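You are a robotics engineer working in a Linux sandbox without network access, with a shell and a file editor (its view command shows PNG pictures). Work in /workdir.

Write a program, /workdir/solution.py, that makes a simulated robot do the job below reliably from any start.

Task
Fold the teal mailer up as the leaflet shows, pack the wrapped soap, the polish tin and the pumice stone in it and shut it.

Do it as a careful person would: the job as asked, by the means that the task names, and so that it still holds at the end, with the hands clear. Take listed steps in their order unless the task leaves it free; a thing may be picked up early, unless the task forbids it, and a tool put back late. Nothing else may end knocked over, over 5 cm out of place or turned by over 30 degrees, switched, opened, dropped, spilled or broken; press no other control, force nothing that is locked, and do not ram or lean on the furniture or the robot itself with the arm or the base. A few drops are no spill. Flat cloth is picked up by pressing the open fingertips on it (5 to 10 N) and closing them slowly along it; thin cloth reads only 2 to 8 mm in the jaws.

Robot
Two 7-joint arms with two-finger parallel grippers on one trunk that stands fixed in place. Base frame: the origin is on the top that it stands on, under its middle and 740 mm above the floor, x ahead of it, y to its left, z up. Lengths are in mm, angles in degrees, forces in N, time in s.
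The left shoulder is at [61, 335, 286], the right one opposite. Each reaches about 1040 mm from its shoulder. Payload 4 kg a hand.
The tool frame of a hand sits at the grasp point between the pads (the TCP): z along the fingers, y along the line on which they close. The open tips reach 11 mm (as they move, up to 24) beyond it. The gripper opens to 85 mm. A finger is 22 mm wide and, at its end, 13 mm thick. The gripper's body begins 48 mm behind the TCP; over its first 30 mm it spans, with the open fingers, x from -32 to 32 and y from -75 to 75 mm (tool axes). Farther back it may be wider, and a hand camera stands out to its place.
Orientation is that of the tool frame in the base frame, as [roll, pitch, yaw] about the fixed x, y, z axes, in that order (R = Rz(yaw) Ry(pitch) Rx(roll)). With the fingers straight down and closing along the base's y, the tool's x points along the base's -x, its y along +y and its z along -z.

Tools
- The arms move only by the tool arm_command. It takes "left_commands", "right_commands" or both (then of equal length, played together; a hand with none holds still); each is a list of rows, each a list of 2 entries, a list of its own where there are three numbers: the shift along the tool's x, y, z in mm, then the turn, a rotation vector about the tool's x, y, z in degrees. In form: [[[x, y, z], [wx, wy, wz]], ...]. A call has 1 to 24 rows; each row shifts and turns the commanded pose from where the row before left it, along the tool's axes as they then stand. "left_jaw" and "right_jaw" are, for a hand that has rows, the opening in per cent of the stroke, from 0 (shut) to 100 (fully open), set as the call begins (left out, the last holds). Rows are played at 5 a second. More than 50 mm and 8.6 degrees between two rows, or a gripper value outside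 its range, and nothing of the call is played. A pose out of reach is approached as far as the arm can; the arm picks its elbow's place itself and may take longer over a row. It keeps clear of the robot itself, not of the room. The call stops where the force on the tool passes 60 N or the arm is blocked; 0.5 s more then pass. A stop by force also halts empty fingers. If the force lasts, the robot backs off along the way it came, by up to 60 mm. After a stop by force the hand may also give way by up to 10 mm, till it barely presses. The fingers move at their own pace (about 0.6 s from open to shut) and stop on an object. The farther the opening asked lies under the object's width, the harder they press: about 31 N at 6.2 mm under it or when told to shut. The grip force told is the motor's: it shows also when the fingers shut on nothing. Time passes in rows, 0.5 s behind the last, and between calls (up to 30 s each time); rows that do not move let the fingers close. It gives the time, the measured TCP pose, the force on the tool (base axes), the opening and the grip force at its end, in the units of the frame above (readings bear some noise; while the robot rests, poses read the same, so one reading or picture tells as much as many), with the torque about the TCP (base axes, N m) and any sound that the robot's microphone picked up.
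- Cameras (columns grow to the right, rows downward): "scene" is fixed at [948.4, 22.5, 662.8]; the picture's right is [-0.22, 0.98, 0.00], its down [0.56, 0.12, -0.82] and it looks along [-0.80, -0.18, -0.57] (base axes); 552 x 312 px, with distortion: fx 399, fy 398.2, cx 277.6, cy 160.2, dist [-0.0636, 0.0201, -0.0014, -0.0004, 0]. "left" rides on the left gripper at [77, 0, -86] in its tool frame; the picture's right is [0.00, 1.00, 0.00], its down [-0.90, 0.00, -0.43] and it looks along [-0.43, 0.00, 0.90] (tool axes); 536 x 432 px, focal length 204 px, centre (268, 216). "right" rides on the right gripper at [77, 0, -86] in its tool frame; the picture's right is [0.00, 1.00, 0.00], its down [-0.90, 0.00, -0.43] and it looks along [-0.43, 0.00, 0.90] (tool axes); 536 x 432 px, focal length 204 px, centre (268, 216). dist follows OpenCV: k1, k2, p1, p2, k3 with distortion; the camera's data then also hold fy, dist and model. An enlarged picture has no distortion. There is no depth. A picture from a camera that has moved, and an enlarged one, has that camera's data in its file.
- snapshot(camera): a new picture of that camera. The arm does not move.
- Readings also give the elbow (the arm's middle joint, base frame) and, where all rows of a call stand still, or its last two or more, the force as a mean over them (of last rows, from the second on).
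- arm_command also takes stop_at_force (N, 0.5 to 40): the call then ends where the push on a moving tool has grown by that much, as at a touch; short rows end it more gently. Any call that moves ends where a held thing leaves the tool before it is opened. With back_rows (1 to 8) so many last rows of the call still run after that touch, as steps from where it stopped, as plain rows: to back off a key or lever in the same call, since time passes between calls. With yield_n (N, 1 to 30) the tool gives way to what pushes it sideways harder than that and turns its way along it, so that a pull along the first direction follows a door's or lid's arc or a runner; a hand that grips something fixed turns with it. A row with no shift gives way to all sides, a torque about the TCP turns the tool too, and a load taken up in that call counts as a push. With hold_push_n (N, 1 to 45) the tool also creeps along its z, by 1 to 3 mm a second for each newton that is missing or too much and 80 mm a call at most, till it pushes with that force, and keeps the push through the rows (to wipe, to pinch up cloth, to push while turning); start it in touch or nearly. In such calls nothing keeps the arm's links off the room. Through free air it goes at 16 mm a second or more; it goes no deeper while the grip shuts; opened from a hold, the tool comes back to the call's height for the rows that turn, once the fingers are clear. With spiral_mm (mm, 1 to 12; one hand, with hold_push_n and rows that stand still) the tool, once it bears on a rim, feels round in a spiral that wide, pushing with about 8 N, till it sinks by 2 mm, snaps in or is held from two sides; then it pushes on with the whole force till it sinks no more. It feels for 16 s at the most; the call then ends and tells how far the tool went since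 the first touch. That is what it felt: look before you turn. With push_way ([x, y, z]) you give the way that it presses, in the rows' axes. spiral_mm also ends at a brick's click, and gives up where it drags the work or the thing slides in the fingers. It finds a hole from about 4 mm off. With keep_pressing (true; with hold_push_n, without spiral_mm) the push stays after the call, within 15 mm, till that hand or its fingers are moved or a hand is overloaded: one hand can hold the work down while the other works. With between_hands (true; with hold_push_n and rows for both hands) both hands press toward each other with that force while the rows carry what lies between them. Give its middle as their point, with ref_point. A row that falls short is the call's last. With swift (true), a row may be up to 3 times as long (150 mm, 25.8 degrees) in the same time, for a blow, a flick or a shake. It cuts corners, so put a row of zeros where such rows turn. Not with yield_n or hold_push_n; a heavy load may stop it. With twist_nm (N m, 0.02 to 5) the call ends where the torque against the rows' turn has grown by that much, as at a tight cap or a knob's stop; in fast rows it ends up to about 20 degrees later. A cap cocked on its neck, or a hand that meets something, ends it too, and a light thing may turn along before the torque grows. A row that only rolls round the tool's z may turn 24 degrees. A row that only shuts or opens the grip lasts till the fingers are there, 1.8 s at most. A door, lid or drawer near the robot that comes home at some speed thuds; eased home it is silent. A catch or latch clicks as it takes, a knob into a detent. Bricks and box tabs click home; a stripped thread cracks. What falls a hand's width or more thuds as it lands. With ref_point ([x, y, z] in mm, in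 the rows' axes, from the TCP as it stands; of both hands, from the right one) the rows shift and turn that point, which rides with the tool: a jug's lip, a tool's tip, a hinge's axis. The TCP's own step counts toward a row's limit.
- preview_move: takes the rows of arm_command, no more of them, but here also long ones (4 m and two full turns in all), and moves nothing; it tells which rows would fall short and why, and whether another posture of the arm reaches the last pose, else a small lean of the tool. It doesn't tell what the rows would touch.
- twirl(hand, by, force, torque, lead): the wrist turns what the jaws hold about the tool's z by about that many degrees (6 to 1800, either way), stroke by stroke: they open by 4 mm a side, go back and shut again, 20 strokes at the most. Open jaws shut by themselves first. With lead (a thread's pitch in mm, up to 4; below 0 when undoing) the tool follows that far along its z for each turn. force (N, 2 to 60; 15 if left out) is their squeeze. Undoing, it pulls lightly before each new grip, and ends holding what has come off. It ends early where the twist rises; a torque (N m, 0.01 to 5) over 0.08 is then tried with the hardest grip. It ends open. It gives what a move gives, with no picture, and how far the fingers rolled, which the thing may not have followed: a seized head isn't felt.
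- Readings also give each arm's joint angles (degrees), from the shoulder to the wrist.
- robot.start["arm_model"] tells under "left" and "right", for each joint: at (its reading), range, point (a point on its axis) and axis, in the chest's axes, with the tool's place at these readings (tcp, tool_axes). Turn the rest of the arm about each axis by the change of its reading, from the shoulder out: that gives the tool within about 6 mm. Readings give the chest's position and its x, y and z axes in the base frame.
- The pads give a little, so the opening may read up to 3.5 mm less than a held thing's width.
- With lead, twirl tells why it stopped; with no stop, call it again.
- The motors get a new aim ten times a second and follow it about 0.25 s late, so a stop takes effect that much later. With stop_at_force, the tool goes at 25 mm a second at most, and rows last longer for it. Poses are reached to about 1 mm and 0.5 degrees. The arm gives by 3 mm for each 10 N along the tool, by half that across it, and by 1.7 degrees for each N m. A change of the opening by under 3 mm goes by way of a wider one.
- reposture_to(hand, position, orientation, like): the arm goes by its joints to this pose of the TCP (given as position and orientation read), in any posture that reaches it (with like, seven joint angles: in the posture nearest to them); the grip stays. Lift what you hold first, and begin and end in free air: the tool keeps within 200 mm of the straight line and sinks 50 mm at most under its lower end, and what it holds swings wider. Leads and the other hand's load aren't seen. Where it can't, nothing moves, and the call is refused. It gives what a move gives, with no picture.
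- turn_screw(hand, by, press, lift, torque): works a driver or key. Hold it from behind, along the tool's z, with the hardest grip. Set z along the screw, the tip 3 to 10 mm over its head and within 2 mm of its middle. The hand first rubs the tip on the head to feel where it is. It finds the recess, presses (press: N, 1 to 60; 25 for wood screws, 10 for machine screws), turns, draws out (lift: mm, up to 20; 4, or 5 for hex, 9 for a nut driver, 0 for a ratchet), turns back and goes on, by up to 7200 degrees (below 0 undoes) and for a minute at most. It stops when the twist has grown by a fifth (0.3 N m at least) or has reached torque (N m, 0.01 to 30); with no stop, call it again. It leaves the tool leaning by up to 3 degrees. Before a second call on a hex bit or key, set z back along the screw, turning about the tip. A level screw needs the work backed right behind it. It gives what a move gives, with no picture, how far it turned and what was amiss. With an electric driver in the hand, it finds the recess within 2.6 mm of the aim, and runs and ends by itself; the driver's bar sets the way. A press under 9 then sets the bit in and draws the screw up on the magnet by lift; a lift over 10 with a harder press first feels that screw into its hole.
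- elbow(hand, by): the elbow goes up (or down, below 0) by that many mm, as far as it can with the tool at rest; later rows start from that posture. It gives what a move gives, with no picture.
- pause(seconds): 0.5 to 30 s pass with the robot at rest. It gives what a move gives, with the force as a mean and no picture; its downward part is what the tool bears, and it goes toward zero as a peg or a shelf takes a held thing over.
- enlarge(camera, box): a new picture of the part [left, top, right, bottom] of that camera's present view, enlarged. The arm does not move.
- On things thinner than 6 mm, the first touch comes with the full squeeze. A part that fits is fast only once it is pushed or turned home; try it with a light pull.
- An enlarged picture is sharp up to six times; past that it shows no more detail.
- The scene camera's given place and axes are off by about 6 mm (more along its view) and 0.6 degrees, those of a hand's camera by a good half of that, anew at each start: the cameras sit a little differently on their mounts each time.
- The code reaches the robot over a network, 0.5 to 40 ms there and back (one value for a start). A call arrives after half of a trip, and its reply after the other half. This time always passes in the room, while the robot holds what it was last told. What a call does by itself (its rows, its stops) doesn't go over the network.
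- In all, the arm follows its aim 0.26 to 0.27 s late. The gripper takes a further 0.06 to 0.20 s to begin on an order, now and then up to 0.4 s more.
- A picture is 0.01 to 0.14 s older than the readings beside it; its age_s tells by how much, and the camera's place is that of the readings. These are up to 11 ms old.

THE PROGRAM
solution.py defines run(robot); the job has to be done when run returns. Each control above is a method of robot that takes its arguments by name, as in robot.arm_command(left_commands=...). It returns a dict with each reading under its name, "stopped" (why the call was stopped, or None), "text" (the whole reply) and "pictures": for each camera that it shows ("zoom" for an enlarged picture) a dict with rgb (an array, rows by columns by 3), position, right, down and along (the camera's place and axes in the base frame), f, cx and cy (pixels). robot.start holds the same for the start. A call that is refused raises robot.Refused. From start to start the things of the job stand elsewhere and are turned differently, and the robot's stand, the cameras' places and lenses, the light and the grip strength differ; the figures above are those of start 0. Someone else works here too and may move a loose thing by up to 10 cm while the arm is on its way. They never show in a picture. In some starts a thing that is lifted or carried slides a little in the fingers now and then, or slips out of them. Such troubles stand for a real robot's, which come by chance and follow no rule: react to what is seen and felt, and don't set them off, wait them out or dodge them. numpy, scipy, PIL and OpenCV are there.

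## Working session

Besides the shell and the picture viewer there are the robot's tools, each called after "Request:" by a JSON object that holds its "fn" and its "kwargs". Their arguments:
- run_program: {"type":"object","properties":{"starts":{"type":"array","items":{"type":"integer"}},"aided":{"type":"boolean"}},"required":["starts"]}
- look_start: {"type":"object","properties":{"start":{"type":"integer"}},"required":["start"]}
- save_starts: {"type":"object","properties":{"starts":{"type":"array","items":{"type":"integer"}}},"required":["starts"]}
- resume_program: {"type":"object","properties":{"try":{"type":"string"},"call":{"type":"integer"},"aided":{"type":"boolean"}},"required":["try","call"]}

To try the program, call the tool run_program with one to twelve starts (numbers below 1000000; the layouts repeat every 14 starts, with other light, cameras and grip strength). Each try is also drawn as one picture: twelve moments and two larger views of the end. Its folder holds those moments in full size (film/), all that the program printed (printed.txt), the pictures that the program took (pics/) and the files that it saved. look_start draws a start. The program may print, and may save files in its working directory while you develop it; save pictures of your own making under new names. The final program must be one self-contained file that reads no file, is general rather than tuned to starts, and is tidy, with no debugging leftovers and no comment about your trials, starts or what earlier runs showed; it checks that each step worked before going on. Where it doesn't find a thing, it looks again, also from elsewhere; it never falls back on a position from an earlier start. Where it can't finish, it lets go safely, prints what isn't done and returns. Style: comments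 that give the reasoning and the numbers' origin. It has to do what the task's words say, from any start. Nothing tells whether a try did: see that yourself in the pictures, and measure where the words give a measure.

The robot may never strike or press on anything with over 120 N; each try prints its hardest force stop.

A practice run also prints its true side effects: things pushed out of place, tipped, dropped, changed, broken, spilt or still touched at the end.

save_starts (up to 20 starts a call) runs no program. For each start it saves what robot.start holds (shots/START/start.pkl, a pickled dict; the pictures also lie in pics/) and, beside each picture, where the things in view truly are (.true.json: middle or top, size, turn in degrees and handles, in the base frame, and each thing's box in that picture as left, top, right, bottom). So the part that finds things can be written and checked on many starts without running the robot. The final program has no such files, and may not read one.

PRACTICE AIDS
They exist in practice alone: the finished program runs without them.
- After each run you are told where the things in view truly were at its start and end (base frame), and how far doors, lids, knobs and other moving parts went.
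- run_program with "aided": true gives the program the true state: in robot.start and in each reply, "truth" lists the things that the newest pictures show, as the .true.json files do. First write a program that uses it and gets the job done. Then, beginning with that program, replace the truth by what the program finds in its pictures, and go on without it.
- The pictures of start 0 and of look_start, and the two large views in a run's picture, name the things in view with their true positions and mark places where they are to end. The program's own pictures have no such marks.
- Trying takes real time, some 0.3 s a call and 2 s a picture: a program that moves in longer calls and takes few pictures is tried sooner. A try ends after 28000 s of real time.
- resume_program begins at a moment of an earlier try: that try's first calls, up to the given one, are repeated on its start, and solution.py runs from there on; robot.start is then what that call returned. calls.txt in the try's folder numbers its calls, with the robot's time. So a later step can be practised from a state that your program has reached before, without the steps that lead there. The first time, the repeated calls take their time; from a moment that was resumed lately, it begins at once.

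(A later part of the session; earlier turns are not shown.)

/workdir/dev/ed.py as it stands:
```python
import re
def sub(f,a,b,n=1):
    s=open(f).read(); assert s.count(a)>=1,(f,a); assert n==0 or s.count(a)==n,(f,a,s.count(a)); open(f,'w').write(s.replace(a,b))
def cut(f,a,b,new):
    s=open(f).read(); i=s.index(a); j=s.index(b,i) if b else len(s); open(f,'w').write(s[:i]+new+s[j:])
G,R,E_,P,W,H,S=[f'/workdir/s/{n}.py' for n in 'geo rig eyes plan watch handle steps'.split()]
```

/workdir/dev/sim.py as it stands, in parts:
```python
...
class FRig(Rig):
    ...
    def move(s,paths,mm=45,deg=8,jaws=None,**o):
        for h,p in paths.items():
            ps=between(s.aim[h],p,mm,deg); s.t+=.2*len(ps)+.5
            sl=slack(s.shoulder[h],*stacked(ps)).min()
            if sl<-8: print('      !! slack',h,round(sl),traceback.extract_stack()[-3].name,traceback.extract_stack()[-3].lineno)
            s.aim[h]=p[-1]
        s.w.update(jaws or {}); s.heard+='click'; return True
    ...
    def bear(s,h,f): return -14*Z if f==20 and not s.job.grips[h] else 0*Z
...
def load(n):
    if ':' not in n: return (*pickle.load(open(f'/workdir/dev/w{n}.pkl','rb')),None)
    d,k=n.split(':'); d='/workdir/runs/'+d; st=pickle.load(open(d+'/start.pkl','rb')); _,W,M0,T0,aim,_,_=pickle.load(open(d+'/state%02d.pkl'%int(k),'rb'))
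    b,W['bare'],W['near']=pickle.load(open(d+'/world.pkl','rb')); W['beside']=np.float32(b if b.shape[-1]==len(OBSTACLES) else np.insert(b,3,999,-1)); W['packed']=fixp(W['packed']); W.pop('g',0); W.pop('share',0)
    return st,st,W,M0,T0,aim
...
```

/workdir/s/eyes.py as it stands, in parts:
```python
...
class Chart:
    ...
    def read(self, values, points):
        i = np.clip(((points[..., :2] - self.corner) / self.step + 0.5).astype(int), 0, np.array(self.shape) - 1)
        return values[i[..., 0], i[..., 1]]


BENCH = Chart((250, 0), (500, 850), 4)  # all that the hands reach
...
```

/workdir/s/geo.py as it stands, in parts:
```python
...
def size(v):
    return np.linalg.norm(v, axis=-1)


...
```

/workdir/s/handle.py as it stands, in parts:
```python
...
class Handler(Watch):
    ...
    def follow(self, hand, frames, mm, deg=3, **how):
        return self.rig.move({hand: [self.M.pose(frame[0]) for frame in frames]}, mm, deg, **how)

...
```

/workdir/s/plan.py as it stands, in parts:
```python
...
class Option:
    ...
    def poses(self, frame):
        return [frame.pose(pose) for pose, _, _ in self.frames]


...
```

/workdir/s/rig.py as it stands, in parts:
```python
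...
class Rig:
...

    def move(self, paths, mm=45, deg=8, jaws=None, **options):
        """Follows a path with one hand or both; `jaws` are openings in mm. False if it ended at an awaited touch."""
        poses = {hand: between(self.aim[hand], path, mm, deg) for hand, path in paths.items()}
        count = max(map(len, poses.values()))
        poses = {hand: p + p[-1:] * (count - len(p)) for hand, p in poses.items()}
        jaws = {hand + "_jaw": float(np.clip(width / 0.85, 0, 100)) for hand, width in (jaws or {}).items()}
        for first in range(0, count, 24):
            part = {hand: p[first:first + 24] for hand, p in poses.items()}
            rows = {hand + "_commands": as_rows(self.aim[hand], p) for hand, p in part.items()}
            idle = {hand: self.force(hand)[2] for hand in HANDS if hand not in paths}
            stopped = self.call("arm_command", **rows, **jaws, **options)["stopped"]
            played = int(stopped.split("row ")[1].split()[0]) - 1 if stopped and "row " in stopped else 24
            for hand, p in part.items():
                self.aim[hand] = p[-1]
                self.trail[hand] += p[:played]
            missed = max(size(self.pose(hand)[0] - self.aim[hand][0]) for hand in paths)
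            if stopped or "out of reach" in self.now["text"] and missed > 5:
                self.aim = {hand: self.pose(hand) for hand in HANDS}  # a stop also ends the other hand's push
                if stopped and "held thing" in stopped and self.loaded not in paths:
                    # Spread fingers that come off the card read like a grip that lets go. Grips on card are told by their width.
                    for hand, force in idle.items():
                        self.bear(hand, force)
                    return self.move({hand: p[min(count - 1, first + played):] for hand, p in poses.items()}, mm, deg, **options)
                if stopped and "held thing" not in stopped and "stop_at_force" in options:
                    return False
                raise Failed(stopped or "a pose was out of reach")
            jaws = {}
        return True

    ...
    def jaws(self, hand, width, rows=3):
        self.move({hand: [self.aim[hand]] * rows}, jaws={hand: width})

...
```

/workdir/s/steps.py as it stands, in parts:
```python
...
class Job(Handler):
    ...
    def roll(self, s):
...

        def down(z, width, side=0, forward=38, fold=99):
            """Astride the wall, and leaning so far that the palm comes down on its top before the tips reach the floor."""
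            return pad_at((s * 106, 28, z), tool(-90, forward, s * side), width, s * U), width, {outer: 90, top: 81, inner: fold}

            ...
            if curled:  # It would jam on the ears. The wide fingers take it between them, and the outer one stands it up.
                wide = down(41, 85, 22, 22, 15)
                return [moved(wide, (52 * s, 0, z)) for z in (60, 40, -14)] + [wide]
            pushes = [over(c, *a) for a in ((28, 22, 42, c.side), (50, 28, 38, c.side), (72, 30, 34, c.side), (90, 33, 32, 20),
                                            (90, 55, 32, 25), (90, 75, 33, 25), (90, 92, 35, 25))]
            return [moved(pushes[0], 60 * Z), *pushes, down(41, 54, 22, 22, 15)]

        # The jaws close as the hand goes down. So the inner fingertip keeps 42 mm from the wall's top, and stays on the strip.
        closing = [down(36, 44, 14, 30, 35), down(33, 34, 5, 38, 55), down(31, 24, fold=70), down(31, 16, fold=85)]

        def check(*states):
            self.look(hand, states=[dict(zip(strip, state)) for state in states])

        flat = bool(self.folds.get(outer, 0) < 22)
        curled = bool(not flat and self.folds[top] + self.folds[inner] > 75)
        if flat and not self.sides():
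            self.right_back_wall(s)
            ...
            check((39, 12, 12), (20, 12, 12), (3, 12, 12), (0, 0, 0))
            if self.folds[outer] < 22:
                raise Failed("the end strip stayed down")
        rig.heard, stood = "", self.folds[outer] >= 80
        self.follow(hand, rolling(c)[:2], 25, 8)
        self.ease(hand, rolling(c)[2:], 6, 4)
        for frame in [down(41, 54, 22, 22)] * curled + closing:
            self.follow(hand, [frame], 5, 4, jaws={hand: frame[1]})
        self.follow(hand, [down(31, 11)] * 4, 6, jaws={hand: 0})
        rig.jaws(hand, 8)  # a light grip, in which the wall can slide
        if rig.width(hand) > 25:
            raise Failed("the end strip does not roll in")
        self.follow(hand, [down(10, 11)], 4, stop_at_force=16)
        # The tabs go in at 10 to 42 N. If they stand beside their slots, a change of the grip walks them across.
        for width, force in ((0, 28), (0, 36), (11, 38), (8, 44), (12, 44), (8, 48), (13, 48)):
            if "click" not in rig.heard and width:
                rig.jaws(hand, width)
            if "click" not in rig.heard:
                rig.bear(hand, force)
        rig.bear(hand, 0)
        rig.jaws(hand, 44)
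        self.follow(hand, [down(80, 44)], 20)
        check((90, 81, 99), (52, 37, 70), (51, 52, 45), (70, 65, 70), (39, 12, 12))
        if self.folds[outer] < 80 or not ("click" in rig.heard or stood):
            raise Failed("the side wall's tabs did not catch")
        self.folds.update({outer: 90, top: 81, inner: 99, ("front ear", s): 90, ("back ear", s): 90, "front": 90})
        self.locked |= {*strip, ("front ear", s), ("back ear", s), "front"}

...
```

```bash
cd /workdir; python3 - <<'E'
exec(open('dev/ed.py').read())
sub(S,"def down(z, width, side=0, forward=38, fold=99):","def down(z, width, side=0, forward=44, fold=99):")
sub(S,"closing = [down(36, 44, 14, 30, 35), down(33, 34, 5, 38, 55), down(31, 24, fold=70), down(31, 16, fold=85)]",
      "closing = [down(36, 44, 14, 30, 35), down(33, 34, 5, 38, 55), down(32, 24, 0, 41, 70), down(32, 16, fold=85)]")
sub(S,"self.follow(hand, [down(31, 11)] * 4, 6, jaws={hand: 0})","self.follow(hand, [down(32, 11)] * 4, 6, jaws={hand: 0})")
cut(S,"        # The tabs go in at 10 to 42 N.","        rig.bear(hand, 0)\n        rig.jaws(hand, 44)",'''        # The tabs go in at 10 to 45 N. The pads' friction takes a part of the push, so that at last they let go.
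        for force in (28, 36, 43, 49):
            if "click" not in rig.heard:
                rig.bear(hand, force)
        if "click" not in rig.heard:
            rig.bear(hand, 36)
            rig.jaws(hand, 11)
            rig.bear(hand, 46)
''')
E
./b 082_start47 9 4 2>/dev/null
```

```text
runs/082_start47 call 389
built
```

Request:
{"fn": "resume_program", "kwargs": {"try": "082_start47", "call": 389, "aided": true}}

```text
start 47: the program ran to its end; ended at 564 s after 66 calls; force stops 0; side effects: none; picture: runs/086_start47/film.png
truly, at the start (base frame, mm): teal mailer middle [237.0, 22.0, 2.0], turned 84.0 degrees; wrapped soap middle [290.0, 308.0, 9.0], turned 90.0 degrees; teal mailer inside top [233.0, 23.0, 3.0], turned 84.0 degrees; polish tin middle [185.0, 332.0, 9.0], turned -50.0 degrees; pumice stone middle [4.0, 232.0, 9.0], turned -155.0 degrees; brass thumb nut middle [345.0, 565.0, 18.0], turned 90.0 degrees; heater flange middle [285.0, 695.0, 94.0], turned 90.0 degrees; terminal cap middle [345.0, 500.0, 13.0], turned 90.0 degrees; anode seal middle [280.0, 565.0, 16.0], turned 90.0 degrees; terminal cap middle [345.0, 445.0, 13.0], turned 90.0 degrees; heating element middle [205.0, 510.0, 68.0], turned 90.0 degrees; clamp bar middle [282.0, 473.0, 14.0], turned 90.0 degrees; heating element middle [205.0, 445.0, 68.0], turned 90.0 degrees; teal mailer front wall middle [323.0, 14.0, 2.0], turned to 0.0 degrees (shut 90.0, open 0.0); teal mailer right front ear middle [334.0, 138.0, 2.0], turned to -0.0 degrees (shut 90.0, open 0.0); anode rod middle [125.0, 560.0, 60.0], turned 90.0 degrees
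truly, at the end (base frame, mm): teal mailer middle [295.0, -102.0, 2.0], turned 76.0 degrees; wrapped soap middle [290.0, 308.0, 9.0], turned 91.0 degrees; teal mailer inside top [291.0, -101.0, 3.0], turned 76.0 degrees; polish tin middle [185.0, 332.0, 9.0], turned -50.0 degrees; pumice stone middle [4.0, 232.0, 9.0], turned -155.0 degrees; tall peg middle [275.0, -445.0, 59.0], turned 90.0 degrees; ball finial middle [348.0, -448.0, 17.0], turned 90.0 degrees; tall peg middle [275.0, -388.0, 59.0], turned 90.0 degrees; tall peg middle [210.0, -445.0, 59.0], turned 90.0 degrees; ball finial middle [348.0, -388.0, 17.0], turned 90.0 degrees; tall peg middle [210.0, -388.0, 59.0], turned 90.0 degrees; drainer frame middle [275.0, -650.0, 20.0], turned 90.0 degrees; teal mailer right lid wing middle [230.0, 33.0, 107.0], turned to -0.3 degrees (shut 90.0, open 0.0); teal mailer right wall top middle [319.0, -4.0, 63.0], turned to 86.8 degrees (shut 90.0, open 0.0); terminal cap middle [345.0, 445.0, 13.0], turned 90.0 degrees; teal mailer right outer wall middle [320.0, -1.0, 32.0], turned to 89.5 degrees (shut 90.0, open 0.0)
truly, parts that move: teal mailer front wall turns from 90 (shut) to 0 (open) degrees: 0 at the start, 0 to 90.4 on the way, 89.5 at the end; teal mailer right front ear turns from 90 (shut) to 0 (open) degrees: -0 at the start, -0 to 91 on the way, 89.5 at the end; teal mailer tuck flap turns from 90 (shut) to 0 (open) degrees: 0.3 at the start, 0.3 to 0.3 on the way, 0.3 at the end; teal mailer lid turns from 90 (shut) to 0 (open) degrees: -29.7 at the start, -30.2 to -29.7 on the way, -30.1 at the end; teal mailer right lid wing turns from 90 (shut) to 0 (open) degrees: -0.3 at the start, -0.3 to -0.3 on the way, -0.3 at the end; teal mailer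 right inner wall turns from 90 (shut) to 0 (open) degrees: 69.8 at the start, 69.6 to 123.4 on the way, 92.5 at the end; teal mailer right wall top turns from 90 (shut) to 0 (open) degrees: 36.9 at the start, 36.7 to 88 on the way, 86.8 at the end; teal mailer left lid wing turns from 90 (shut) to 0 (open) degrees: 0.1 at the start, 0.1 to 0.1 on the way, 0.1 at the end
Not done: fold the second front ear, fold the second back ear, roll the second side wall, pack the wrapped soap, push the wrapped soap aside, pack the polish tin, push the polish tin aside, pack the pumice stone, fold the first wing, fold the second wing, fold the tuck flap, shut the lid
calls 455 pics 6 t 564 cpu 2
```

```bash
cd /workdir; ./sm2 086_start47; W=130 ./lg 086_start47 9 | grep  "^===\|plan\|bear L\|roll L\|roll (\|CLICK" | sed 's/(rF[^)]*)//; s/STOP.*/STOP/' | head -36
```

```text
## 086_start47
 | 9 roll first side wall 0.8
=== 9 roll the first side wall call 389 t 0 cpu 0
 plan 0.77 at [295.6 -98.9 75.6] stay left [for=0 sid=15] hold [u=-70 v=-56.5 cam=180 for=0 sid=0] 0.4s
412 515s roll L[119,23,96] F[0,0,0] w85.3  [1,-2],-0.5 
414 522s roll L[80,25,50] F[1,0,0] w54.4  [-2,-1],0.5 riw=72 row=85 
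415 523s roll L[83,25,40] F[0,-1,1] w45.0  [-1,-1],0.5 riw=85 rwt=44 
416 524s roll L[88,27,33] F[-1,-1,0] w33.8  [-1,-1],0.5 riw=99 rwt=49 row=89 
417 526s roll L[92,28,33] F[-2,0,3] w24.4  [-1,-1],0.5 riw=109 
418 527s roll L[96,28,33] F[-2,-1,2] w19.0  [0,-1],-0.5 riw=114 
419 528s roll L[100,28,32] F[0,1,4] w10.0  [0,-1],-0.5 riw=123 rwt=55 row=90 
420 531s roll L[100,29,31] F[3,1,0] w10.5  [0,-1],-0.5 bw=80 
421 532s roll L[100,28,23] F[2,0,1] w9.9 [-1,-1],-0.5 riw=121 rwt=57 STOP
422 533s bear L[100,28,23] F[6,2,15] w9.6 [-1,-1],0.5 
423 534s bear L[100,28,22] F[6,4,23] w8.9 [-1,-1],0.5 riw=120 rwt=60 
424 535s bear L[99,27,21] F[6,5,23] w8.9 [-1,-1],0.5 riw=116 rwt=64 
425 536s bear L[99,27,20] F[7,5,25] w8.9 [-1,-1],0.5 riw=114 rwt=66 
426 537s bear L[99,27,20] F[7,5,31] w8.9 [-1,-1],0.5 riw=111 rwt=69 bw=82 
427 538s bear L[99,27,19] F[7,6,34] w9.6 [0,-2],0.5 riw=108 rwt=72 
428 538s bear L[99,26,18] F[6,6,37] w9.6 [0,-2],0.5 riw=102 rwt=78 
429 539s bear L[99,25,18] F[3,1,2] w9.6 [-1,-1],0.5 riw=100 rwt=81 : click,click STOP
430 540s bear L[99,26,18] F[1,1,3] w9.6 [-1,-1],0.5 riw=95 rwt=85 STOP
431 541s bear L[98,26,17] F[5,7,42] w9.6 [-1,-2],0.5 riw=93 rwt=88 bw=84 
432 542s bear L[98,26,17] F[3,3,22] w9.9 [-1,-2],0.5 
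433 543s bear L[99,26,19] F[0,0,12] w9.6 [-1,-2],0.5 
434 544s bear L[99,26,20] F[0,-2,6] w9.6 [-1,-2],0.5,tilt1 
435 544s bear L[99,28,20] F[-1,-2,2] w9.6 [-1,-1],0.5,tilt1 
436 546s roll L[99,27,22] F[-1,0,4] w44.1 [-1,-2],0.5 
437 548s roll L[86,29,77] F[0,0,0] w44.1 [-1,-2],0.5 
```

```bash
cd /workdir; grep "^429\|^430" runs/086_start47/log.txt | cut -c1-330; time ./simall "0 2 7" "13 6 12"
```

```text
429 539s bear L[99,25,18] F[3,1,2] w9.6 dM=[-1, -1],0.5 riw=100 rwt=81 : click, click STOP stopped in row 1 (left hand): the held thing left the tool; the commanded pose is now the measured one 
430 540s bear L[99,26,18] F[1,1,3] w9.6 dM=[-1, -1],0.5 riw=95 rwt=85  STOP stopped in row 1 (left hand): the held thing left the tool; the commanded pose is now the measured one 
Traceback (most recent call last):
  File "/workdir/dev/sim.py", line 107, in <module>
  File "/tmp/all.py", line 2215, in run
  File "/workdir/dev/sim.py", line 88, in complete
  File "/tmp/all.py", line 2200, in complete
  File "/workdir/dev/sim.py", line 90, in attempt
  File "/tmp/all.py", line 2185, in attempt
  File "/workdir/dev/sim.py", line 47, in survey
  File "/tmp/all.py", line 1467, in note
  File "/tmp/all.py", line 876, in note
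  File "/tmp/all.py", line 871, in mark
IndexError: index 9 is out of bounds for axis 2 with size 9
== layout 0 [ 136. -167.   48.]
  cpu 0 robot 0
Traceback (most recent call last):
  File "/workdir/dev/sim.py", line 107, in <module>
  File "/tmp/all.py", line 2215, in run
  File "/workdir/dev/sim.py", line 88, in complete
  File "/tmp/all.py", line 2200, in complete
  File "/workdir/dev/sim.py", line 90, in attempt
  File "/tmp/all.py", line 2185, in attempt
  File "/workdir/dev/sim.py", line 47, in survey
  File "/tmp/all.py", line 1467, in note
  File "/tmp/all.py", line 876, in note
  File "/tmp/all.py", line 871, in mark
IndexError: index 9 is out of bounds for axis 2 with size 9
== layout 2 [ 203. -387.   98.]
  cpu 0 robot 0
Traceback (most recent call last):
  File "/workdir/dev/sim.py", line 107, in <module>
  File "/tmp/all.py", line 2215, in run
  File "/workdir/dev/sim.py", line 88, in complete
  File "/tmp/all.py", line 2200, in complete
  File "/workdir/dev/sim.py", line 90, in attempt
  File "/tmp/all.py", line 2185, in attempt
  File "/workdir/dev/sim.py", line 47, in survey
  File "/tmp/all.py", line 1467, in note
  File "/tmp/all.py", line 876, in note
  File "/tmp/all.py", line 871, in mark
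IndexError: index 9 is out of bounds for axis 2 with size 9
== layout 7 [ 166. -194.   46.]
  cpu 0 robot 0
Traceback (most recent call last):
  File "/workdir/dev/sim.py", line 107, in <module>
  File "/tmp/all.py", line 2215, in run
  File "/workdir/dev/sim.py", line 88, in complete
  File "/tmp/all.py", line 2200, in complete
  File "/workdir/dev/sim.py", line 90, in attempt
  File "/tmp/all.py", line 2185, in attempt
  File "/workdir/dev/sim.py", line 47, in survey
  File "/tmp/all.py", line 1467, in note
  File "/tmp/all.py", line 876, in note
  File "/tmp/all.py", line 871, in mark
IndexError: index 9 is out of bounds for axis 2 with size 9
== layout 13 [ 270. -368.   89.]
  cpu 0 robot 0
Traceback (most recent call last):
  File "/workdir/dev/sim.py", line 107, in <module>
  File "/tmp/all.py", line 2215, in run
  File "/workdir/dev/sim.py", line 88, in complete
  File "/tmp/all.py", line 2200, in complete
  File "/workdir/dev/sim.py", line 90, in attempt
  File "/tmp/all.py", line 2185, in attempt
  File "/workdir/dev/sim.py", line 47, in survey
  File "/tmp/all.py", line 1467, in note
  File "/tmp/all.py", line 876, in note
  File "/tmp/all.py", line 871, in mark
IndexError: index 9 is out of bounds for axis 2 with size 9
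== layout 6 [ 164. -127.   28.]
  cpu 0 robot 0
Traceback (most recent call last):
  File "/workdir/dev/sim.py", line 107, in <module>
  File "/tmp/all.py", line 2215, in run
  File "/workdir/dev/sim.py", line 88, in complete
  File "/tmp/all.py", line 2200, in complete
  File "/workdir/dev/sim.py", line 90, in attempt
  File "/tmp/all.py", line 2185, in attempt
  File "/workdir/dev/sim.py", line 47, in survey
  File "/tmp/all.py", line 1467, in note
  File "/tmp/all.py", line 876, in note
  File "/tmp/all.py", line 871, in mark
IndexError: index 9 is out of bounds for axis 2 with size 9
== layout 12 [185. -98.  95.]
  cpu 0 robot 0
real	0m0.509s
user	0m0.826s
sys	0m0.104s
```

```bash
cd /workdir; python3 - <<'E'
exec(open('dev/ed.py').read())
sub('dev/sim.py',"""    if ':' not in n: return (*pickle.load(open(f'/workdir/dev/w{n}.pkl','rb')),None)
""","""    if ':' not in n:
        r=pickle.load(open(f'/workdir/dev/w{n}.pkl','rb')); b=np.insert(r[2]['beside'],3,0,-1); b[...,3]=980-size(BENCH.xy-r[3][:2]); r[2]['beside']=b; return (*r,None)
""")
sub(R,"def move(self, paths, mm=45, deg=8, jaws=None, **options):","def move(self, paths, mm=45, deg=8, jaws=None, patience=8, **options):")
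sub(R,'''"held thing" in stopped and self.loaded not in paths:''','''"held thing" in stopped and self.loaded not in paths and patience:''')
sub(R,'''                    return self.move({hand: p[min(count - 1, first + played):] for hand, p in poses.items()}, mm, deg, **options)
''','''                    rest = {hand: p[min(count - 1, first + played):] for hand, p in poses.items()}
                    return self.move(rest, mm, deg, patience=patience - 1, **options)
''')
E
time ./simall "0 2 7" "13 6 12"
```

```text
== layout 0 [ 136. -167.   48.]
  fold the front wall    1.68 r 8s  soap->[150, 230] carryL(0.2)->[196, -137, 48]
  cpu 72 robot 692
== layout 2 [ 203. -387.   98.]
  lift the front wall    2.12 l 3s
  fold the back wall     2.22 l 20s stone->[190, -50] carryR(0.6)->[302, -267, 0] carryR(-0.2)->[258, -204, -5]
  ll the first side wall 1.50 l 17s carryR(0.2)->[300, -459, 120] carryR(-0.2)->[248, -458, 120]  soap->[110, -150] carryR(0.7)->[327, -411, 120] carryR(0.0)->[288, -315, 90]
  pack the wrapped soap  2.04 l 1s
  cpu 81 robot 708
== layout 7 [ 166. -194.   46.]
  fold the front wall    2.14 r 5s carryL(0.2)->[226, -179, 46]
  raise the back wall    0.94 r 26s stone->[230, 150] carryL(0.7)->[255, -187, 120] carryL(0.0)->[312, -75, 135]
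  old the first back ear 1.55 r 84s  soap->[30, -170] carryL(4.2)->[218, -150, 90]  soap->False carryL(0.2)->[218, -150, 135] carryL(-0.2)->[285, -47, 135] carryL(3.3)->[263, -161, 120]  soap->[90, 13
  cpu 148 robot 739
== layout 13 [ 270. -368.   89.]
  pack the pumice stone  0.00 l 2s stone->[170, -50]
  cpu 62 robot 652
== layout 6 [ 164. -127.   28.]
  raise the back wall    0.91 r 21s  soap->[190, 250] carryL(0.7)->[224, -125, 120] carryL(0.0)->[311, -77, 135]
  cpu 93 robot 709
== layout 12 [185. -98.  95.]
  lift the front wall    2.32 r 3s
  cpu 45 robot 609
real	5m1.874s
user	8m12.817s
sys	0m5.911s
```

```bash
cd /workdir; awk '/layout 7/,/cpu/' /tmp/oA | cut -c1-600
```

```text
== layout 7 [ 166. -194.   46.]
  lift the front wall    1.36 r 5s carryL(0.2)->[181, -209, 46]
  fold the front wall    2.14 r 5s carryL(0.2)->[226, -179, 46]
  raise the back wall    0.94 r 26s stone->[230, 150] carryL(0.7)->[255, -187, 120] carryL(0.0)->[312, -75, 135]
  fold the back wall     0.64 r 2s carryL(0.0)->[303, -66, 135]
  ld the first front ear 0.70 l 3s carryR(0.0)->[242, -72, 120]
  old the first back ear 1.55 r 84s  soap->[30, -170] carryL(4.2)->[218, -150, 90]  soap->False carryL(0.2)->[218, -150, 135] carryL(-0.2)->[285, -47, 135] carryL(3.3)->[263, -161, 120]  soap->[90, 130] carryL(0.5)->[271, -135, 30] carryL(-0.2)->[242, -72, -30]
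  ll the first side wall 1.73 r 4s carryL(0.0)->[259, -55, 0]
  d the second front ear 0.10 r 2s carryL(0.0)->[259, -55, 120]
  fold the first wing    0.58 l 6s carryR(0.2)->[277, -73, 60]
  fold the second wing   0.47 l 3s carryR(0.2)->[276, -38, 15]
  shut the lid           0.40 l 2s carryR(0.1)->[240, -37, -30]
  cpu 148 robot 739
```

```bash
cd /workdir; cp -r s backup/s_087; ./b
```

```text
built
```

Request:
{"fn": "run_program", "kwargs": {"starts": [70,82,71,79,77,81], "aided": true}}

```text
start 70: the program ran to its end; ended at 1454 s after 1168 calls; force stops 1, the hardest at 60 N; side effects: none; picture: runs/087_start70/film.png
truly, at the start (base frame, mm): teal mailer middle [135.0, -168.0, 2.0], turned 48.0 degrees; wrapped soap middle [358.0, 9.0, 9.0], turned 72.0 degrees; teal mailer inside top [132.0, -165.0, 3.0], turned 48.0 degrees; polish tin middle [112.0, 142.0, 9.0], turned 180.0 degrees; terminal cap middle [526.0, 110.0, 13.0], turned 45.0 degrees; brass thumb nut middle [572.0, 156.0, 18.0], turned 45.0 degrees; heating element middle [434.0, 216.0, 68.0], turned 45.0 degrees; terminal cap middle [487.0, 71.0, 13.0], turned 45.0 degrees; heating element middle [388.0, 170.0, 68.0], turned 45.0 degrees; clamp bar middle [463.0, 136.0, 14.0], turned 45.0 degrees; anode seal middle [526.0, 202.0, 16.0], turned 45.0 degrees; rod thermostat middle [350.0, 252.0, 79.0], turned 45.0 degrees; heater flange middle [622.0, 291.0, 94.0], turned 45.0 degrees; anode rod middle [413.0, 308.0, 60.0], turned 45.0 degrees; teal mailer right front ear middle [283.0, -133.0, 2.0], turned to -0.0 degrees (shut 90.0, open 0.0); teal mailer right inner wall middle [271.0, -19.0, 2.0], turned to 0.0 degrees (shut 90.0, open 0.0)
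truly, at the end (base frame, mm): heating element middle [434.0, 216.0, 68.0], turned 45.0 degrees; heater flange middle [622.0, 291.0, 94.0], turned 45.0 degrees; brass thumb nut middle [572.0, 156.0, 18.0], turned 45.0 degrees; anode seal middle [526.0, 202.0, 16.0], turned 45.0 degrees; heating element middle [388.0, 170.0, 68.0], turned 45.0 degrees; anode rod middle [413.0, 308.0, 60.0], turned 45.0 degrees; rod thermostat middle [350.0, 252.0, 79.0], turned 45.0 degrees; terminal cap middle [526.0, 110.0, 13.0], turned 45.0 degrees; clamp bar middle [463.0, 136.0, 14.0], turned 45.0 degrees; terminal cap middle [487.0, 71.0, 13.0], turned 45.0 degrees; teal mailer right wall top middle [366.0, -89.0, 63.0], turned to 78.3 degrees (shut 90.0, open 0.0); teal mailer right front ear middle [349.0, -117.0, 32.0], turned to 89.5 degrees (shut 90.0, open 0.0); teal mailer right outer wall middle [369.0, -91.0, 32.0], turned to 89.7 degrees (shut 90.0, open 0.0); teal mailer right inner wall middle [363.0, -87.0, 34.0], turned to 100.9 degrees (shut 90.0, open 0.0); teal mailer right lid wing middle [357.0, -83.0, 38.0], turned to 97.1 degrees (shut 90.0, open 0.0); teal mailer back wall middle [308.0, 10.0, 32.0], turned to 91.3 degrees (shut 90.0, open 0.0)
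truly, parts that move: teal mailer right front ear turns from 90 (shut) to 0 (open) degrees: -0 at the start, -54.3 to 163.9 on the way, 89.5 at the end; teal mailer right inner wall turns from 90 (shut) to 0 (open) degrees: 0 at the start, -0.4 to 125.7 on the way, 100.9 at the end; teal mailer right outer wall turns from 90 (shut) to 0 (open) degrees: -0 at the start, -0.1 to 90.5 on the way, 89.7 at the end; teal mailer front wall turns from 90 (shut) to 0 (open) degrees: 0 at the start, -0.2 to 153.7 on the way, 87.8 at the end; teal mailer right wall top turns from 90 (shut) to 0 (open) degrees: 0 at the start, -0.6 to 81.3 on the way, 78.3 at the end; teal mailer back wall turns from 90 (shut) to 0 (open) degrees: -0 at the start, -0 to 153.2 on the way, 91.3 at the end; teal mailer right back ear turns from 90 (shut) to 0 (open) degrees: 0 at the start, -22.3 to 165.4 on the way, 89.5 at the end; teal mailer left outer wall turns from 90 (shut) to 0 (open) degrees: -0 at the start, -2.4 to 90.5 on the way, 89.7 at the end
Could not lift the front wall: stopped in row 11 (left hand): the force on the tool passed its limit at 60 N (the readings are from after the stop); the commanded pose is now the measured one
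Could not pack the wrapped soap: stopped in row 4 (right hand): the held thing left the tool; the commanded pose is now the measured one
calls 1168 pics 210 t 1454 cpu 140

start 82: the program ran to its end; ended at 1035 s after 832 calls; force stops 0; side effects: none; picture: runs/087_start82/film.png
truly, at the start (base frame, mm): teal mailer middle [185.0, -97.0, 2.0], turned 95.0 degrees; wrapped soap middle [213.0, 275.0, 9.0], turned -33.0 degrees; teal mailer inside top [181.0, -98.0, 3.0], turned 95.0 degrees; polish tin middle [24.0, 193.0, 9.0], turned -35.0 degrees; pumice stone middle [106.0, 217.0, 9.0], turned -79.0 degrees; brass thumb nut middle [295.0, 515.0, 18.0], turned 90.0 degrees; terminal cap middle [295.0, 450.0, 13.0], turned 90.0 degrees; terminal cap middle [295.0, 395.0, 13.0], turned 90.0 degrees; heater flange middle [235.0, 645.0, 94.0], turned 90.0 degrees; anode seal middle [230.0, 515.0, 16.0], turned 90.0 degrees; teal mailer right front ear middle [259.0, 34.0, 2.0], turned to -0.0 degrees (shut 90.0, open 0.0); teal mailer front wall middle [271.0, -90.0, 2.0], turned to 0.0 degrees (shut 90.0, open 0.0); clamp bar middle [232.0, 423.0, 14.0], turned 90.0 degrees; heating element middle [155.0, 460.0, 68.0], turned 90.0 degrees; heating element middle [155.0, 395.0, 68.0], turned 90.0 degrees; teal mailer right outer wall middle [173.0, 36.0, 2.0], turned to -0.0 degrees (shut 90.0, open 0.0)
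truly, at the end (base frame, mm): tall peg middle [225.0, -495.0, 59.0], turned 90.0 degrees; ball finial middle [298.0, -498.0, 17.0], turned 90.0 degrees; tall peg middle [225.0, -438.0, 59.0], turned 90.0 degrees; ball finial middle [298.0, -438.0, 17.0], turned 90.0 degrees; tall peg middle [160.0, -495.0, 59.0], turned 90.0 degrees; tall peg middle [160.0, -438.0, 59.0], turned 90.0 degrees; terminal cap middle [295.0, 395.0, 13.0], turned 90.0 degrees; drainer frame middle [225.0, -700.0, 20.0], turned 90.0 degrees; terminal cap middle [295.0, 450.0, 13.0], turned 90.0 degrees; heating element middle [155.0, 395.0, 68.0], turned 90.0 degrees; clamp bar middle [232.0, 423.0, 14.0], turned 90.0 degrees; teal mailer front wall middle [250.0, 9.0, 32.0], turned to 89.0 degrees (shut 90.0, open 0.0); teal mailer tuck flap middle [249.0, 6.0, 31.0], turned to 88.4 degrees (shut 90.0, open 0.0); brass thumb nut middle [295.0, 515.0, 18.0], turned 90.0 degrees; cutlery pot middle [62.0, -472.0, 48.0], turned 90.0 degrees; teal mailer lid middle [221.0, -41.0, 60.0], turned to 91.1 degrees (shut 90.0, open 0.0)
truly, parts that move: teal mailer right front ear turns from 90 (shut) to 0 (open) degrees: -0 at the start, -41.7 to 160.9 on the way, 89.5 at the end; teal mailer front wall turns from 90 (shut) to 0 (open) degrees: 0 at the start, 0 to 150.3 on the way, 89 at the end; teal mailer right outer wall turns from 90 (shut) to 0 (open) degrees: -0 at the start, -0.1 to 90.4 on the way, 89.7 at the end; teal mailer left inner wall turns from 90 (shut) to 0 (open) degrees: 0 at the start, 0 to 105.2 on the way, 97.8 at the end; teal mailer left front ear turns from 90 (shut) to 0 (open) degrees: -0 at the start, -41.7 to 163 on the way, 89.8 at the end; teal mailer left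 outer wall turns from 90 (shut) to 0 (open) degrees: -0 at the start, -0 to 90.4 on the way, 89.6 at the end; teal mailer back wall turns from 90 (shut) to 0 (open) degrees: -0 at the start, -0 to 153 on the way, 91.3 at the end; teal mailer left wall top turns from 90 (shut) to 0 (open) degrees: 0 at the start, -0.6 to 88.3 on the way, 81.4 at the end
Could not shut the lid: the mailer is not to be made out
calls 832 pics 157 t 1035 cpu 68

start 71: the program ran to its end; ended at 1193 s after 1035 calls; force stops 0; side effects: set pumice was dropped, not set down; picture: runs/087_start71/film.png
truly, at the start (base frame, mm): teal mailer middle [216.0, -78.0, 2.0], turned 75.0 degrees; wrapped soap middle [289.0, 248.0, 9.0], turned -180.0 degrees; teal mailer inside top [212.0, -77.0, 3.0], turned 75.0 degrees; polish tin middle [178.0, 314.0, 9.0], turned -1.0 degrees; pumice stone middle [111.0, 192.0, 9.0], turned 139.0 degrees; teal mailer right front ear middle [331.0, 21.0, 2.0], turned to -0.0 degrees (shut 90.0, open 0.0); teal mailer front wall middle [299.0, -100.0, 2.0], turned to 0.0 degrees (shut 90.0, open 0.0); teal mailer right outer wall middle [250.0, 52.0, 2.0], turned to -0.0 degrees (shut 90.0, open 0.0); teal mailer right wall top middle [259.0, 84.0, 2.0], turned to 0.0 degrees (shut 90.0, open 0.0); terminal cap middle [295.0, 395.0, 13.0], turned 90.0 degrees; terminal cap middle [295.0, 450.0, 13.0], turned 90.0 degrees; teal mailer right inner wall middle [268.0, 116.0, 2.0], turned to 0.0 degrees (shut 90.0, open 0.0); heating element middle [155.0, 395.0, 68.0], turned 90.0 degrees; brass thumb nut middle [295.0, 515.0, 18.0], turned 90.0 degrees; heating element middle [155.0, 460.0, 68.0], turned 90.0 degrees; clamp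 bar middle [232.0, 423.0, 14.0], turned 90.0 degrees
truly, at the end (base frame, mm): teal mailer middle [242.0, -48.0, 2.0], turned 105.0 degrees; wrapped soap middle [218.0, 2.0, 12.0], turned -165.0 degrees; teal mailer inside top [238.0, -49.0, 3.0], turned 105.0 degrees; polish tin middle [71.0, 297.0, 9.0], turned -16.0 degrees; pumice stone middle [158.0, 171.0, 9.0], turned -127.0 degrees; flange cover middle [105.0, 840.0, 37.0], turned 90.0 degrees; ball finial middle [298.0, -438.0, 17.0], turned 90.0 degrees; tall peg middle [225.0, -438.0, 59.0], turned 90.0 degrees; teal mailer left wall top middle [268.0, -145.0, 63.0], turned to 80.8 degrees (shut 90.0, open 0.0); ball finial middle [298.0, -498.0, 17.0], turned 90.0 degrees; teal mailer left lid wing middle [178.0, -183.0, 106.0], turned to -0.6 degrees (shut 90.0, open 0.0); tall peg middle [225.0, -495.0, 59.0], turned 90.0 degrees; teal mailer left outer wall middle [269.0, -148.0, 32.0], turned to 89.6 degrees (shut 90.0, open 0.0); teal mailer left inner wall middle [267.0, -141.0, 34.0], turned to 98.5 degrees (shut 90.0, open 0.0); tall peg middle [160.0, -438.0, 59.0], turned 90.0 degrees; tall peg middle [160.0, -495.0, 59.0], turned 90.0 degrees
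truly, parts that move: teal mailer right front ear turns from 90 (shut) to 0 (open) degrees: -0 at the start, -44.7 to 162 on the way, 89.5 at the end; teal mailer front wall turns from 90 (shut) to 0 (open) degrees: 0 at the start, 0 to 151.1 on the way, 89.3 at the end; teal mailer right outer wall turns from 90 (shut) to 0 (open) degrees: -0 at the start, -0.2 to 90.5 on the way, 89.5 at the end; teal mailer right wall top turns from 90 (shut) to 0 (open) degrees: 0 at the start, -0.5 to 90.3 on the way, 87.4 at the end; teal mailer right inner wall turns from 90 (shut) to 0 (open) degrees: 0 at the start, 0 to 130.2 on the way, 92 at the end; teal mailer left front ear turns from 90 (shut) to 0 (open) degrees: -0 at the start, -44.7 to 164.2 on the way, 89.5 at the end; teal mailer back wall turns from 90 (shut) to 0 (open) degrees: -0 at the start, -0 to 151.7 on the way, 84.5 at the end; teal mailer right back ear turns from 90 (shut) to 0 (open) degrees: 0 at the start, -19.2 to 171.8 on the way, 89.5 at the end
Could not pack the polish tin: a pose was out of reach
Could not pack the polish tin: stopped in row 3 (right hand): the held thing left the tool; the commanded pose is now the measured one
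Could not pack the polish tin: the polish tin is not between the fingers
Could not pack the polish tin: the polish tin is not between the fingers
Could not pack the polish tin: the polish tin is not between the fingers
Could not pack the polish tin: the polish tin is not between the fingers
Not done: pack the polish tin, push the polish tin aside, pack the pumice stone, fold the first wing, fold the second wing, fold the tuck flap, shut the lid
calls 1035 pics 177 t 1194 cpu 73

start 79: the program ran to its end; ended at 951 s after 742 calls; force stops 0; side effects: none; picture: runs/087_start79/film.png
truly, at the start (base frame, mm): teal mailer middle [246.0, -46.0, 2.0], turned 99.0 degrees; wrapped soap middle [321.0, 261.0, 9.0], turned 71.0 degrees; teal mailer inside top [242.0, -46.0, 3.0], turned 99.0 degrees; polish tin middle [195.0, 278.0, 9.0], turned -160.0 degrees; pumice stone middle [77.0, 170.0, 9.0], turned 172.0 degrees; teal mailer front wall middle [332.0, -32.0, 2.0], turned to 0.0 degrees (shut 90.0, open 0.0); teal mailer right front ear middle [311.0, 91.0, 2.0], turned to -0.0 degrees (shut 90.0, open 0.0); brass thumb nut middle [295.0, 515.0, 18.0], turned 90.0 degrees; teal mailer right outer wall middle [225.0, 87.0, 2.0], turned to -0.0 degrees (shut 90.0, open 0.0); teal mailer left front ear middle [350.0, -155.0, 2.0], turned to -0.0 degrees (shut 90.0, open 0.0); teal mailer right wall top middle [219.0, 120.0, 2.0], turned to 0.0 degrees (shut 90.0, open 0.0); terminal cap middle [295.0, 450.0, 13.0], turned 90.0 degrees; heater flange middle [235.0, 645.0, 94.0], turned 90.0 degrees; teal mailer right inner wall middle [214.0, 153.0, 2.0], turned to 0.0 degrees (shut 90.0, open 0.0); teal mailer left outer wall middle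 [267.0, -178.0, 2.0], turned to -0.0 degrees (shut 90.0, open 0.0); teal mailer back wall middle [160.0, -59.0, 2.0], turned to -0.0 degrees (shut 90.0, open 0.0)
truly, at the end (base frame, mm): tall peg middle [225.0, -495.0, 59.0], turned 90.0 degrees; ball finial middle [298.0, -498.0, 17.0], turned 90.0 degrees; tall peg middle [225.0, -438.0, 59.0], turned 90.0 degrees; ball finial middle [298.0, -438.0, 17.0], turned 90.0 degrees; tall peg middle [160.0, -495.0, 59.0], turned 90.0 degrees; tall peg middle [160.0, -438.0, 59.0], turned 90.0 degrees; drainer frame middle [225.0, -700.0, 20.0], turned 90.0 degrees; teal mailer right wall top middle [280.0, 78.0, 63.0], turned to 79.9 degrees (shut 90.0, open 0.0); teal mailer right outer wall middle [280.0, 81.0, 32.0], turned to 89.6 degrees (shut 90.0, open 0.0); teal mailer right inner wall middle [280.0, 74.0, 34.0], turned to 99.3 degrees (shut 90.0, open 0.0); teal mailer front wall middle [336.0, -23.0, 32.0], turned to 90.5 degrees (shut 90.0, open 0.0); teal mailer tuck flap middle [332.0, -23.0, 31.0], turned to 84.4 degrees (shut 90.0, open 0.0); cutlery pot middle [62.0, -472.0, 48.0], turned 90.0 degrees; teal mailer lid middle [275.0, -23.0, 60.0], turned to 94.8 degrees (shut 90.0, open 0.0); terminal cap middle [295.0, 395.0, 13.0], turned 90.0 degrees; cloth rail middle [70.0, -700.0, 19.0], turned 90.0 degrees
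truly, parts that move: teal mailer front wall turns from 90 (shut) to 0 (open) degrees: 0 at the start, 0 to 147.4 on the way, 90.5 at the end; teal mailer right front ear turns from 90 (shut) to 0 (open) degrees: -0 at the start, -29.3 to 163 on the way, 89.5 at the end; teal mailer right outer wall turns from 90 (shut) to 0 (open) degrees: -0 at the start, -0.6 to 90.4 on the way, 89.6 at the end; teal mailer left front ear turns from 90 (shut) to 0 (open) degrees: -0 at the start, -29.3 to 166.9 on the way, 89.5 at the end; teal mailer right wall top turns from 90 (shut) to 0 (open) degrees: 0 at the start, -0.3 to 83.1 on the way, 79.9 at the end; teal mailer right inner wall turns from 90 (shut) to 0 (open) degrees: 0 at the start, 0 to 120 on the way, 99.3 at the end; teal mailer left outer wall turns from 90 (shut) to 0 (open) degrees: -0 at the start, -0 to 90.5 on the way, 89.6 at the end; teal mailer back wall turns from 90 (shut) to 0 (open) degrees: -0 at the start, -0 to 152.9 on the way, 87.5 at the end
calls 742 pics 140 t 951 cpu 61

start 77: the program ran to its end; ended at 1407 s after 1122 calls; force stops 0; side effects: none; picture: runs/087_start77/film.png
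truly, at the start (base frame, mm): teal mailer middle [165.0, -195.0, 2.0], turned 46.0 degrees; wrapped soap middle [381.0, 53.0, 9.0], turned 139.0 degrees; teal mailer inside top [163.0, -192.0, 3.0], turned 46.0 degrees; polish tin middle [139.0, 210.0, 9.0], turned 126.0 degrees; pumice stone middle [242.0, 47.0, 9.0], turned -80.0 degrees; heating element middle [434.0, 216.0, 68.0], turned 45.0 degrees; heating element middle [388.0, 170.0, 68.0], turned 45.0 degrees; terminal cap middle [526.0, 110.0, 13.0], turned 45.0 degrees; terminal cap middle [487.0, 71.0, 13.0], turned 45.0 degrees; brass thumb nut middle [572.0, 156.0, 18.0], turned 45.0 degrees; clamp bar middle [463.0, 136.0, 14.0], turned 45.0 degrees; anode seal middle [526.0, 202.0, 16.0], turned 45.0 degrees; rod thermostat middle [350.0, 252.0, 79.0], turned 45.0 degrees; teal mailer right front ear middle [314.0, -165.0, 2.0], turned to -0.0 degrees (shut 90.0, open 0.0); heater flange middle [622.0, 291.0, 94.0], turned 45.0 degrees; anode rod middle [413.0, 308.0, 60.0], turned 45.0 degrees
truly, at the end (base frame, mm): heating element middle [434.0, 216.0, 68.0], turned 45.0 degrees; rod thermostat middle [350.0, 252.0, 79.0], turned 45.0 degrees; heating element middle [388.0, 170.0, 68.0], turned 45.0 degrees; anode rod middle [413.0, 308.0, 60.0], turned 45.0 degrees; anode seal middle [526.0, 202.0, 16.0], turned 45.0 degrees; heater flange middle [622.0, 291.0, 94.0], turned 45.0 degrees; clamp bar middle [463.0, 136.0, 14.0], turned 45.0 degrees; brass thumb nut middle [572.0, 156.0, 18.0], turned 45.0 degrees; terminal cap middle [526.0, 110.0, 13.0], turned 45.0 degrees; terminal cap middle [487.0, 71.0, 13.0], turned 45.0 degrees; teal mailer right wall top middle [339.0, -97.0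, 63.0], turned to 77.1 degrees (shut 90.0, open 0.0); teal mailer right front ear middle [323.0, -125.0, 31.0], turned to 89.5 degrees (shut 90.0, open 0.0); teal mailer right outer wall middle [342.0, -99.0, 32.0], turned to 89.7 degrees (shut 90.0, open 0.0); teal mailer right inner wall middle [336.0, -95.0, 34.0], turned to 102.0 degrees (shut 90.0, open 0.0); teal mailer right lid wing middle [330.0, -91.0, 38.0], turned to 95.8 degrees (shut 90.0, open 0.0); teal mailer back wall middle [281.0, 2.0, 32.0], turned to 91.3 degrees (shut 90.0, open 0.0)
truly, parts that move: teal mailer right front ear turns from 90 (shut) to 0 (open) degrees: -0 at the start, -13.2 to 165.4 on the way, 89.5 at the end; teal mailer right outer wall turns from 90 (shut) to 0 (open) degrees: 0 at the start, -2 to 90.5 on the way, 89.7 at the end; teal mailer right wall top turns from 90 (shut) to 0 (open) degrees: 0 at the start, -0.3 to 80.7 on the way, 77.1 at the end; teal mailer right back ear turns from 90 (shut) to 0 (open) degrees: 0 at the start, -24.1 to 172 on the way, 89.5 at the end; teal mailer right inner wall turns from 90 (shut) to 0 (open) degrees: 0 at the start, -0.2 to 128 on the way, 102 at the end; teal mailer front wall turns from 90 (shut) to 0 (open) degrees: -0 at the start, -0 to 141.2 on the way, 89.1 at the end; teal mailer back wall turns from 90 (shut) to 0 (open) degrees: -0 at the start, -0 to 154.1 on the way, 91.3 at the end; teal mailer right lid wing turns from 90 (shut) to 0 (open) degrees: 0 at the start, 0 to 172 on the way, 95.8 at the end
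Could not fold the first back ear: stopped in row 9 (left hand): the held thing left the tool; the commanded pose is now the measured one
Could not pack the pumice stone: stopped in row 8 (right hand): the held thing left the tool; the commanded pose is now the measured one
calls 1122 pics 214 t 1407 cpu 172

start 81: the program ran to its end; ended at 1133 s after 984 calls; force stops 0; side effects: none; picture: runs/087_start81/film.png
truly, at the start (base frame, mm): teal mailer middle [258.0, -1.0, 2.0], turned 102.0 degrees; wrapped soap middle [321.0, 319.0, 9.0], turned -66.0 degrees; teal mailer inside top [254.0, -2.0, 3.0], turned 102.0 degrees; polish tin middle [186.0, 361.0, 9.0], turned -163.0 degrees; pumice stone middle [4.0, 225.0, 9.0], turned -121.0 degrees; teal mailer front wall middle [343.0, 16.0, 2.0], turned to 0.0 degrees (shut 90.0, open 0.0); teal mailer right front ear middle [316.0, 138.0, 2.0], turned to -0.0 degrees (shut 90.0, open 0.0); terminal cap middle [345.0, 445.0, 13.0], turned 90.0 degrees; teal mailer left front ear middle [367.0, -106.0, 2.0], turned to -0.0 degrees (shut 90.0, open 0.0); terminal cap middle [345.0, 500.0, 13.0], turned 90.0 degrees; brass thumb nut middle [345.0, 565.0, 18.0], turned 90.0 degrees; teal mailer right outer wall middle [231.0, 130.0, 2.0], turned to -0.0 degrees (shut 90.0, open 0.0); clamp bar middle [282.0, 473.0, 14.0], turned 90.0 degrees; teal mailer left outer wall middle [285.0, -132.0, 2.0], turned to -0.0 degrees (shut 90.0, open 0.0); heating element middle [205.0, 510.0, 68.0], turned 90.0 degrees; teal mailer right wall top middle [224.0, 163.0, 2.0], turned to 0.0 degrees (shut 90.0, open 0.0)
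truly, at the end (base frame, mm): teal mailer middle [294.0, 27.0, 2.0], turned 104.0 degrees; wrapped soap middle [274.0, 76.0, 12.0], turned 15.0 degrees; teal mailer inside top [290.0, 26.0, 3.0], turned 104.0 degrees; polish tin middle [96.0, 324.0, 9.0], turned -160.0 degrees; pumice stone middle [4.0, 225.0, 9.0], turned -121.0 degrees; flange cover middle [155.0, 890.0, 37.0], turned 90.0 degrees; tall peg middle [275.0, -445.0, 59.0], turned 90.0 degrees; ball finial middle [348.0, -448.0, 17.0], turned 90.0 degrees; heater flange middle [285.0, 695.0, 94.0], turned 90.0 degrees; tall peg middle [275.0, -388.0, 59.0], turned 90.0 degrees; tall peg middle [210.0, -445.0, 59.0], turned 90.0 degrees; ball finial middle [348.0, -388.0, 17.0], turned 90.0 degrees; tall peg middle [210.0, -388.0, 59.0], turned 90.0 degrees; drainer frame middle [275.0, -650.0, 20.0], turned 90.0 degrees; anode rod middle [125.0, 560.0, 60.0], turned 90.0 degrees; heater flange leaflet middle [-89.0, 695.0, 133.0], turned 90.0 degrees
truly, parts that move: teal mailer front wall turns from 90 (shut) to 0 (open) degrees: 0 at the start, 0 to 148 on the way, 89.5 at the end; teal mailer right front ear turns from 90 (shut) to 0 (open) degrees: -0 at the start, -32 to 162 on the way, 89.5 at the end; teal mailer left front ear turns from 90 (shut) to 0 (open) degrees: -0 at the start, -32 to 161.6 on the way, 89.5 at the end; teal mailer right outer wall turns from 90 (shut) to 0 (open) degrees: -0 at the start, -0.1 to 90.4 on the way, 89.7 at the end; teal mailer left outer wall turns from 90 (shut) to 0 (open) degrees: -0 at the start, -0 to 90.4 on the way, 89.6 at the end; teal mailer right wall top turns from 90 (shut) to 0 (open) degrees: 0 at the start, -0.4 to 79.9 on the way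, 77.3 at the end; teal mailer left inner wall turns from 90 (shut) to 0 (open) degrees: 0 at the start, 0 to 110.1 on the way, 97.1 at the end; teal mailer back wall turns from 90 (shut) to 0 (open) degrees: -0 at the start, -0 to 151.1 on the way, 83.9 at the end
Could not pack the polish tin: a pose was out of reach
Could not pack the polish tin: a pose was out of reach
Could not pack the polish tin: the polish tin is not between the fingers
Could not pack the polish tin: the polish tin is not between the fingers
Could not pack the polish tin: the polish tin is not between the fingers
Could not pack the polish tin: the polish tin is not between the fingers
Not done: pack the polish tin, push the polish tin aside, pack the pumice stone, fold the first wing, fold the second wing, fold the tuck flap, shut the lid
calls 984 pics 156 t 1133 cpu 80
```

```bash
cd /workdir; ./end 087; for d in runs/087_*; do echo $d; grep "^FAILED\|passed its limit" $d/log.txt | cut -c1-150; done
```

```text
087_start70 bw91 fw88 l91 lbe90 lfe90 liw102 llw97 low90 lwt77 rbe90 rfe90 riw101 rlw97 row90 rwt78 tf88 tuck [0, -54, 31] fw -58 [51, 1, 12] [-51, 9, 12] [1, 10, 12]
087_start71 bw84 fw89 l-32 lbe90 lfe90 liw98 llw-1 low90 lwt81 rbe90 rfe90 riw92 rlw0 row90 rwt87 tf0 tuck [1, 146, 171] fw -57 [55, 10, 12] [360, 60, 9] [266, 64, 9]
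087_start77 bw91 fw89 l91 lbe90 lfe90 liw103 llw96 low90 lwt76 rbe90 rfe90 riw102 rlw96 row90 rwt77 tf88 tuck [0, -55, 31] fw -57 [54, 10, 12] [-51, 9, 12] [0, 13, 12]
087_start79 bw88 fw90 l95 lbe90 lfe90 liw95 llw97 low90 lwt85 rbe90 rfe90 riw99 rlw97 row90 rwt80 tf84 tuck [0, -52, 31] fw -56 [54, 11, 12] [-51, 8, 12] [2, 7, 12]
087_start81 bw84 fw90 l-30 lbe90 lfe90 liw97 llw0 low90 lwt82 rbe90 rfe90 riw102 rlw0 row90 rwt77 tf0 tuck [-1, 144, 173] fw -57 [52, 8, 12] [333, 101, 9] [262, 233, 9]
087_start82 bw91 fw89 l91 lbe90 lfe90 liw98 llw97 low90 lwt81 rbe90 rfe90 riw103 rlw96 row90 rwt77 tf88 tuck [0, -55, 31] fw -58 [55, 11, 12] [-52, 6, 12] [2, 8, 12]
runs/087_start70
66 77s bring L[-9,-60,3] F[1,0,0] w0.0 dM=[-8, -43],0.2   STOP stopped in row 11 (left hand): the force on the tool passed its limit at 60 N (the read
FAILED stopped in row 11 (left hand): the force on the tool passed its limit at 60 N (the readings are from after the stop); the commanded pose is now
FAILED stopped in row 4 (right hand): the held thing left the tool; the commanded pose is now the measured one
runs/087_start71
FAILED a pose was out of reach
FAILED stopped in row 3 (right hand): the held thing left the tool; the commanded pose is now the measured one
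FAILED the polish tin is not between the fingers
FAILED the polish tin is not between the fingers
FAILED the polish tin is not between the fingers
FAILED the polish tin is not between the fingers
runs/087_start77
FAILED stopped in row 9 (left hand): the held thing left the tool; the commanded pose is now the measured one
FAILED stopped in row 8 (right hand): the held thing left the tool; the commanded pose is now the measured one
runs/087_start79
runs/087_start81
FAILED a pose was out of reach
FAILED a pose was out of reach
FAILED the polish tin is not between the fingers
FAILED the polish tin is not between the fingers
FAILED the polish tin is not between the fingers
FAILED the polish tin is not between the fingers
runs/087_start82
FAILED the mailer is not to be made out
```

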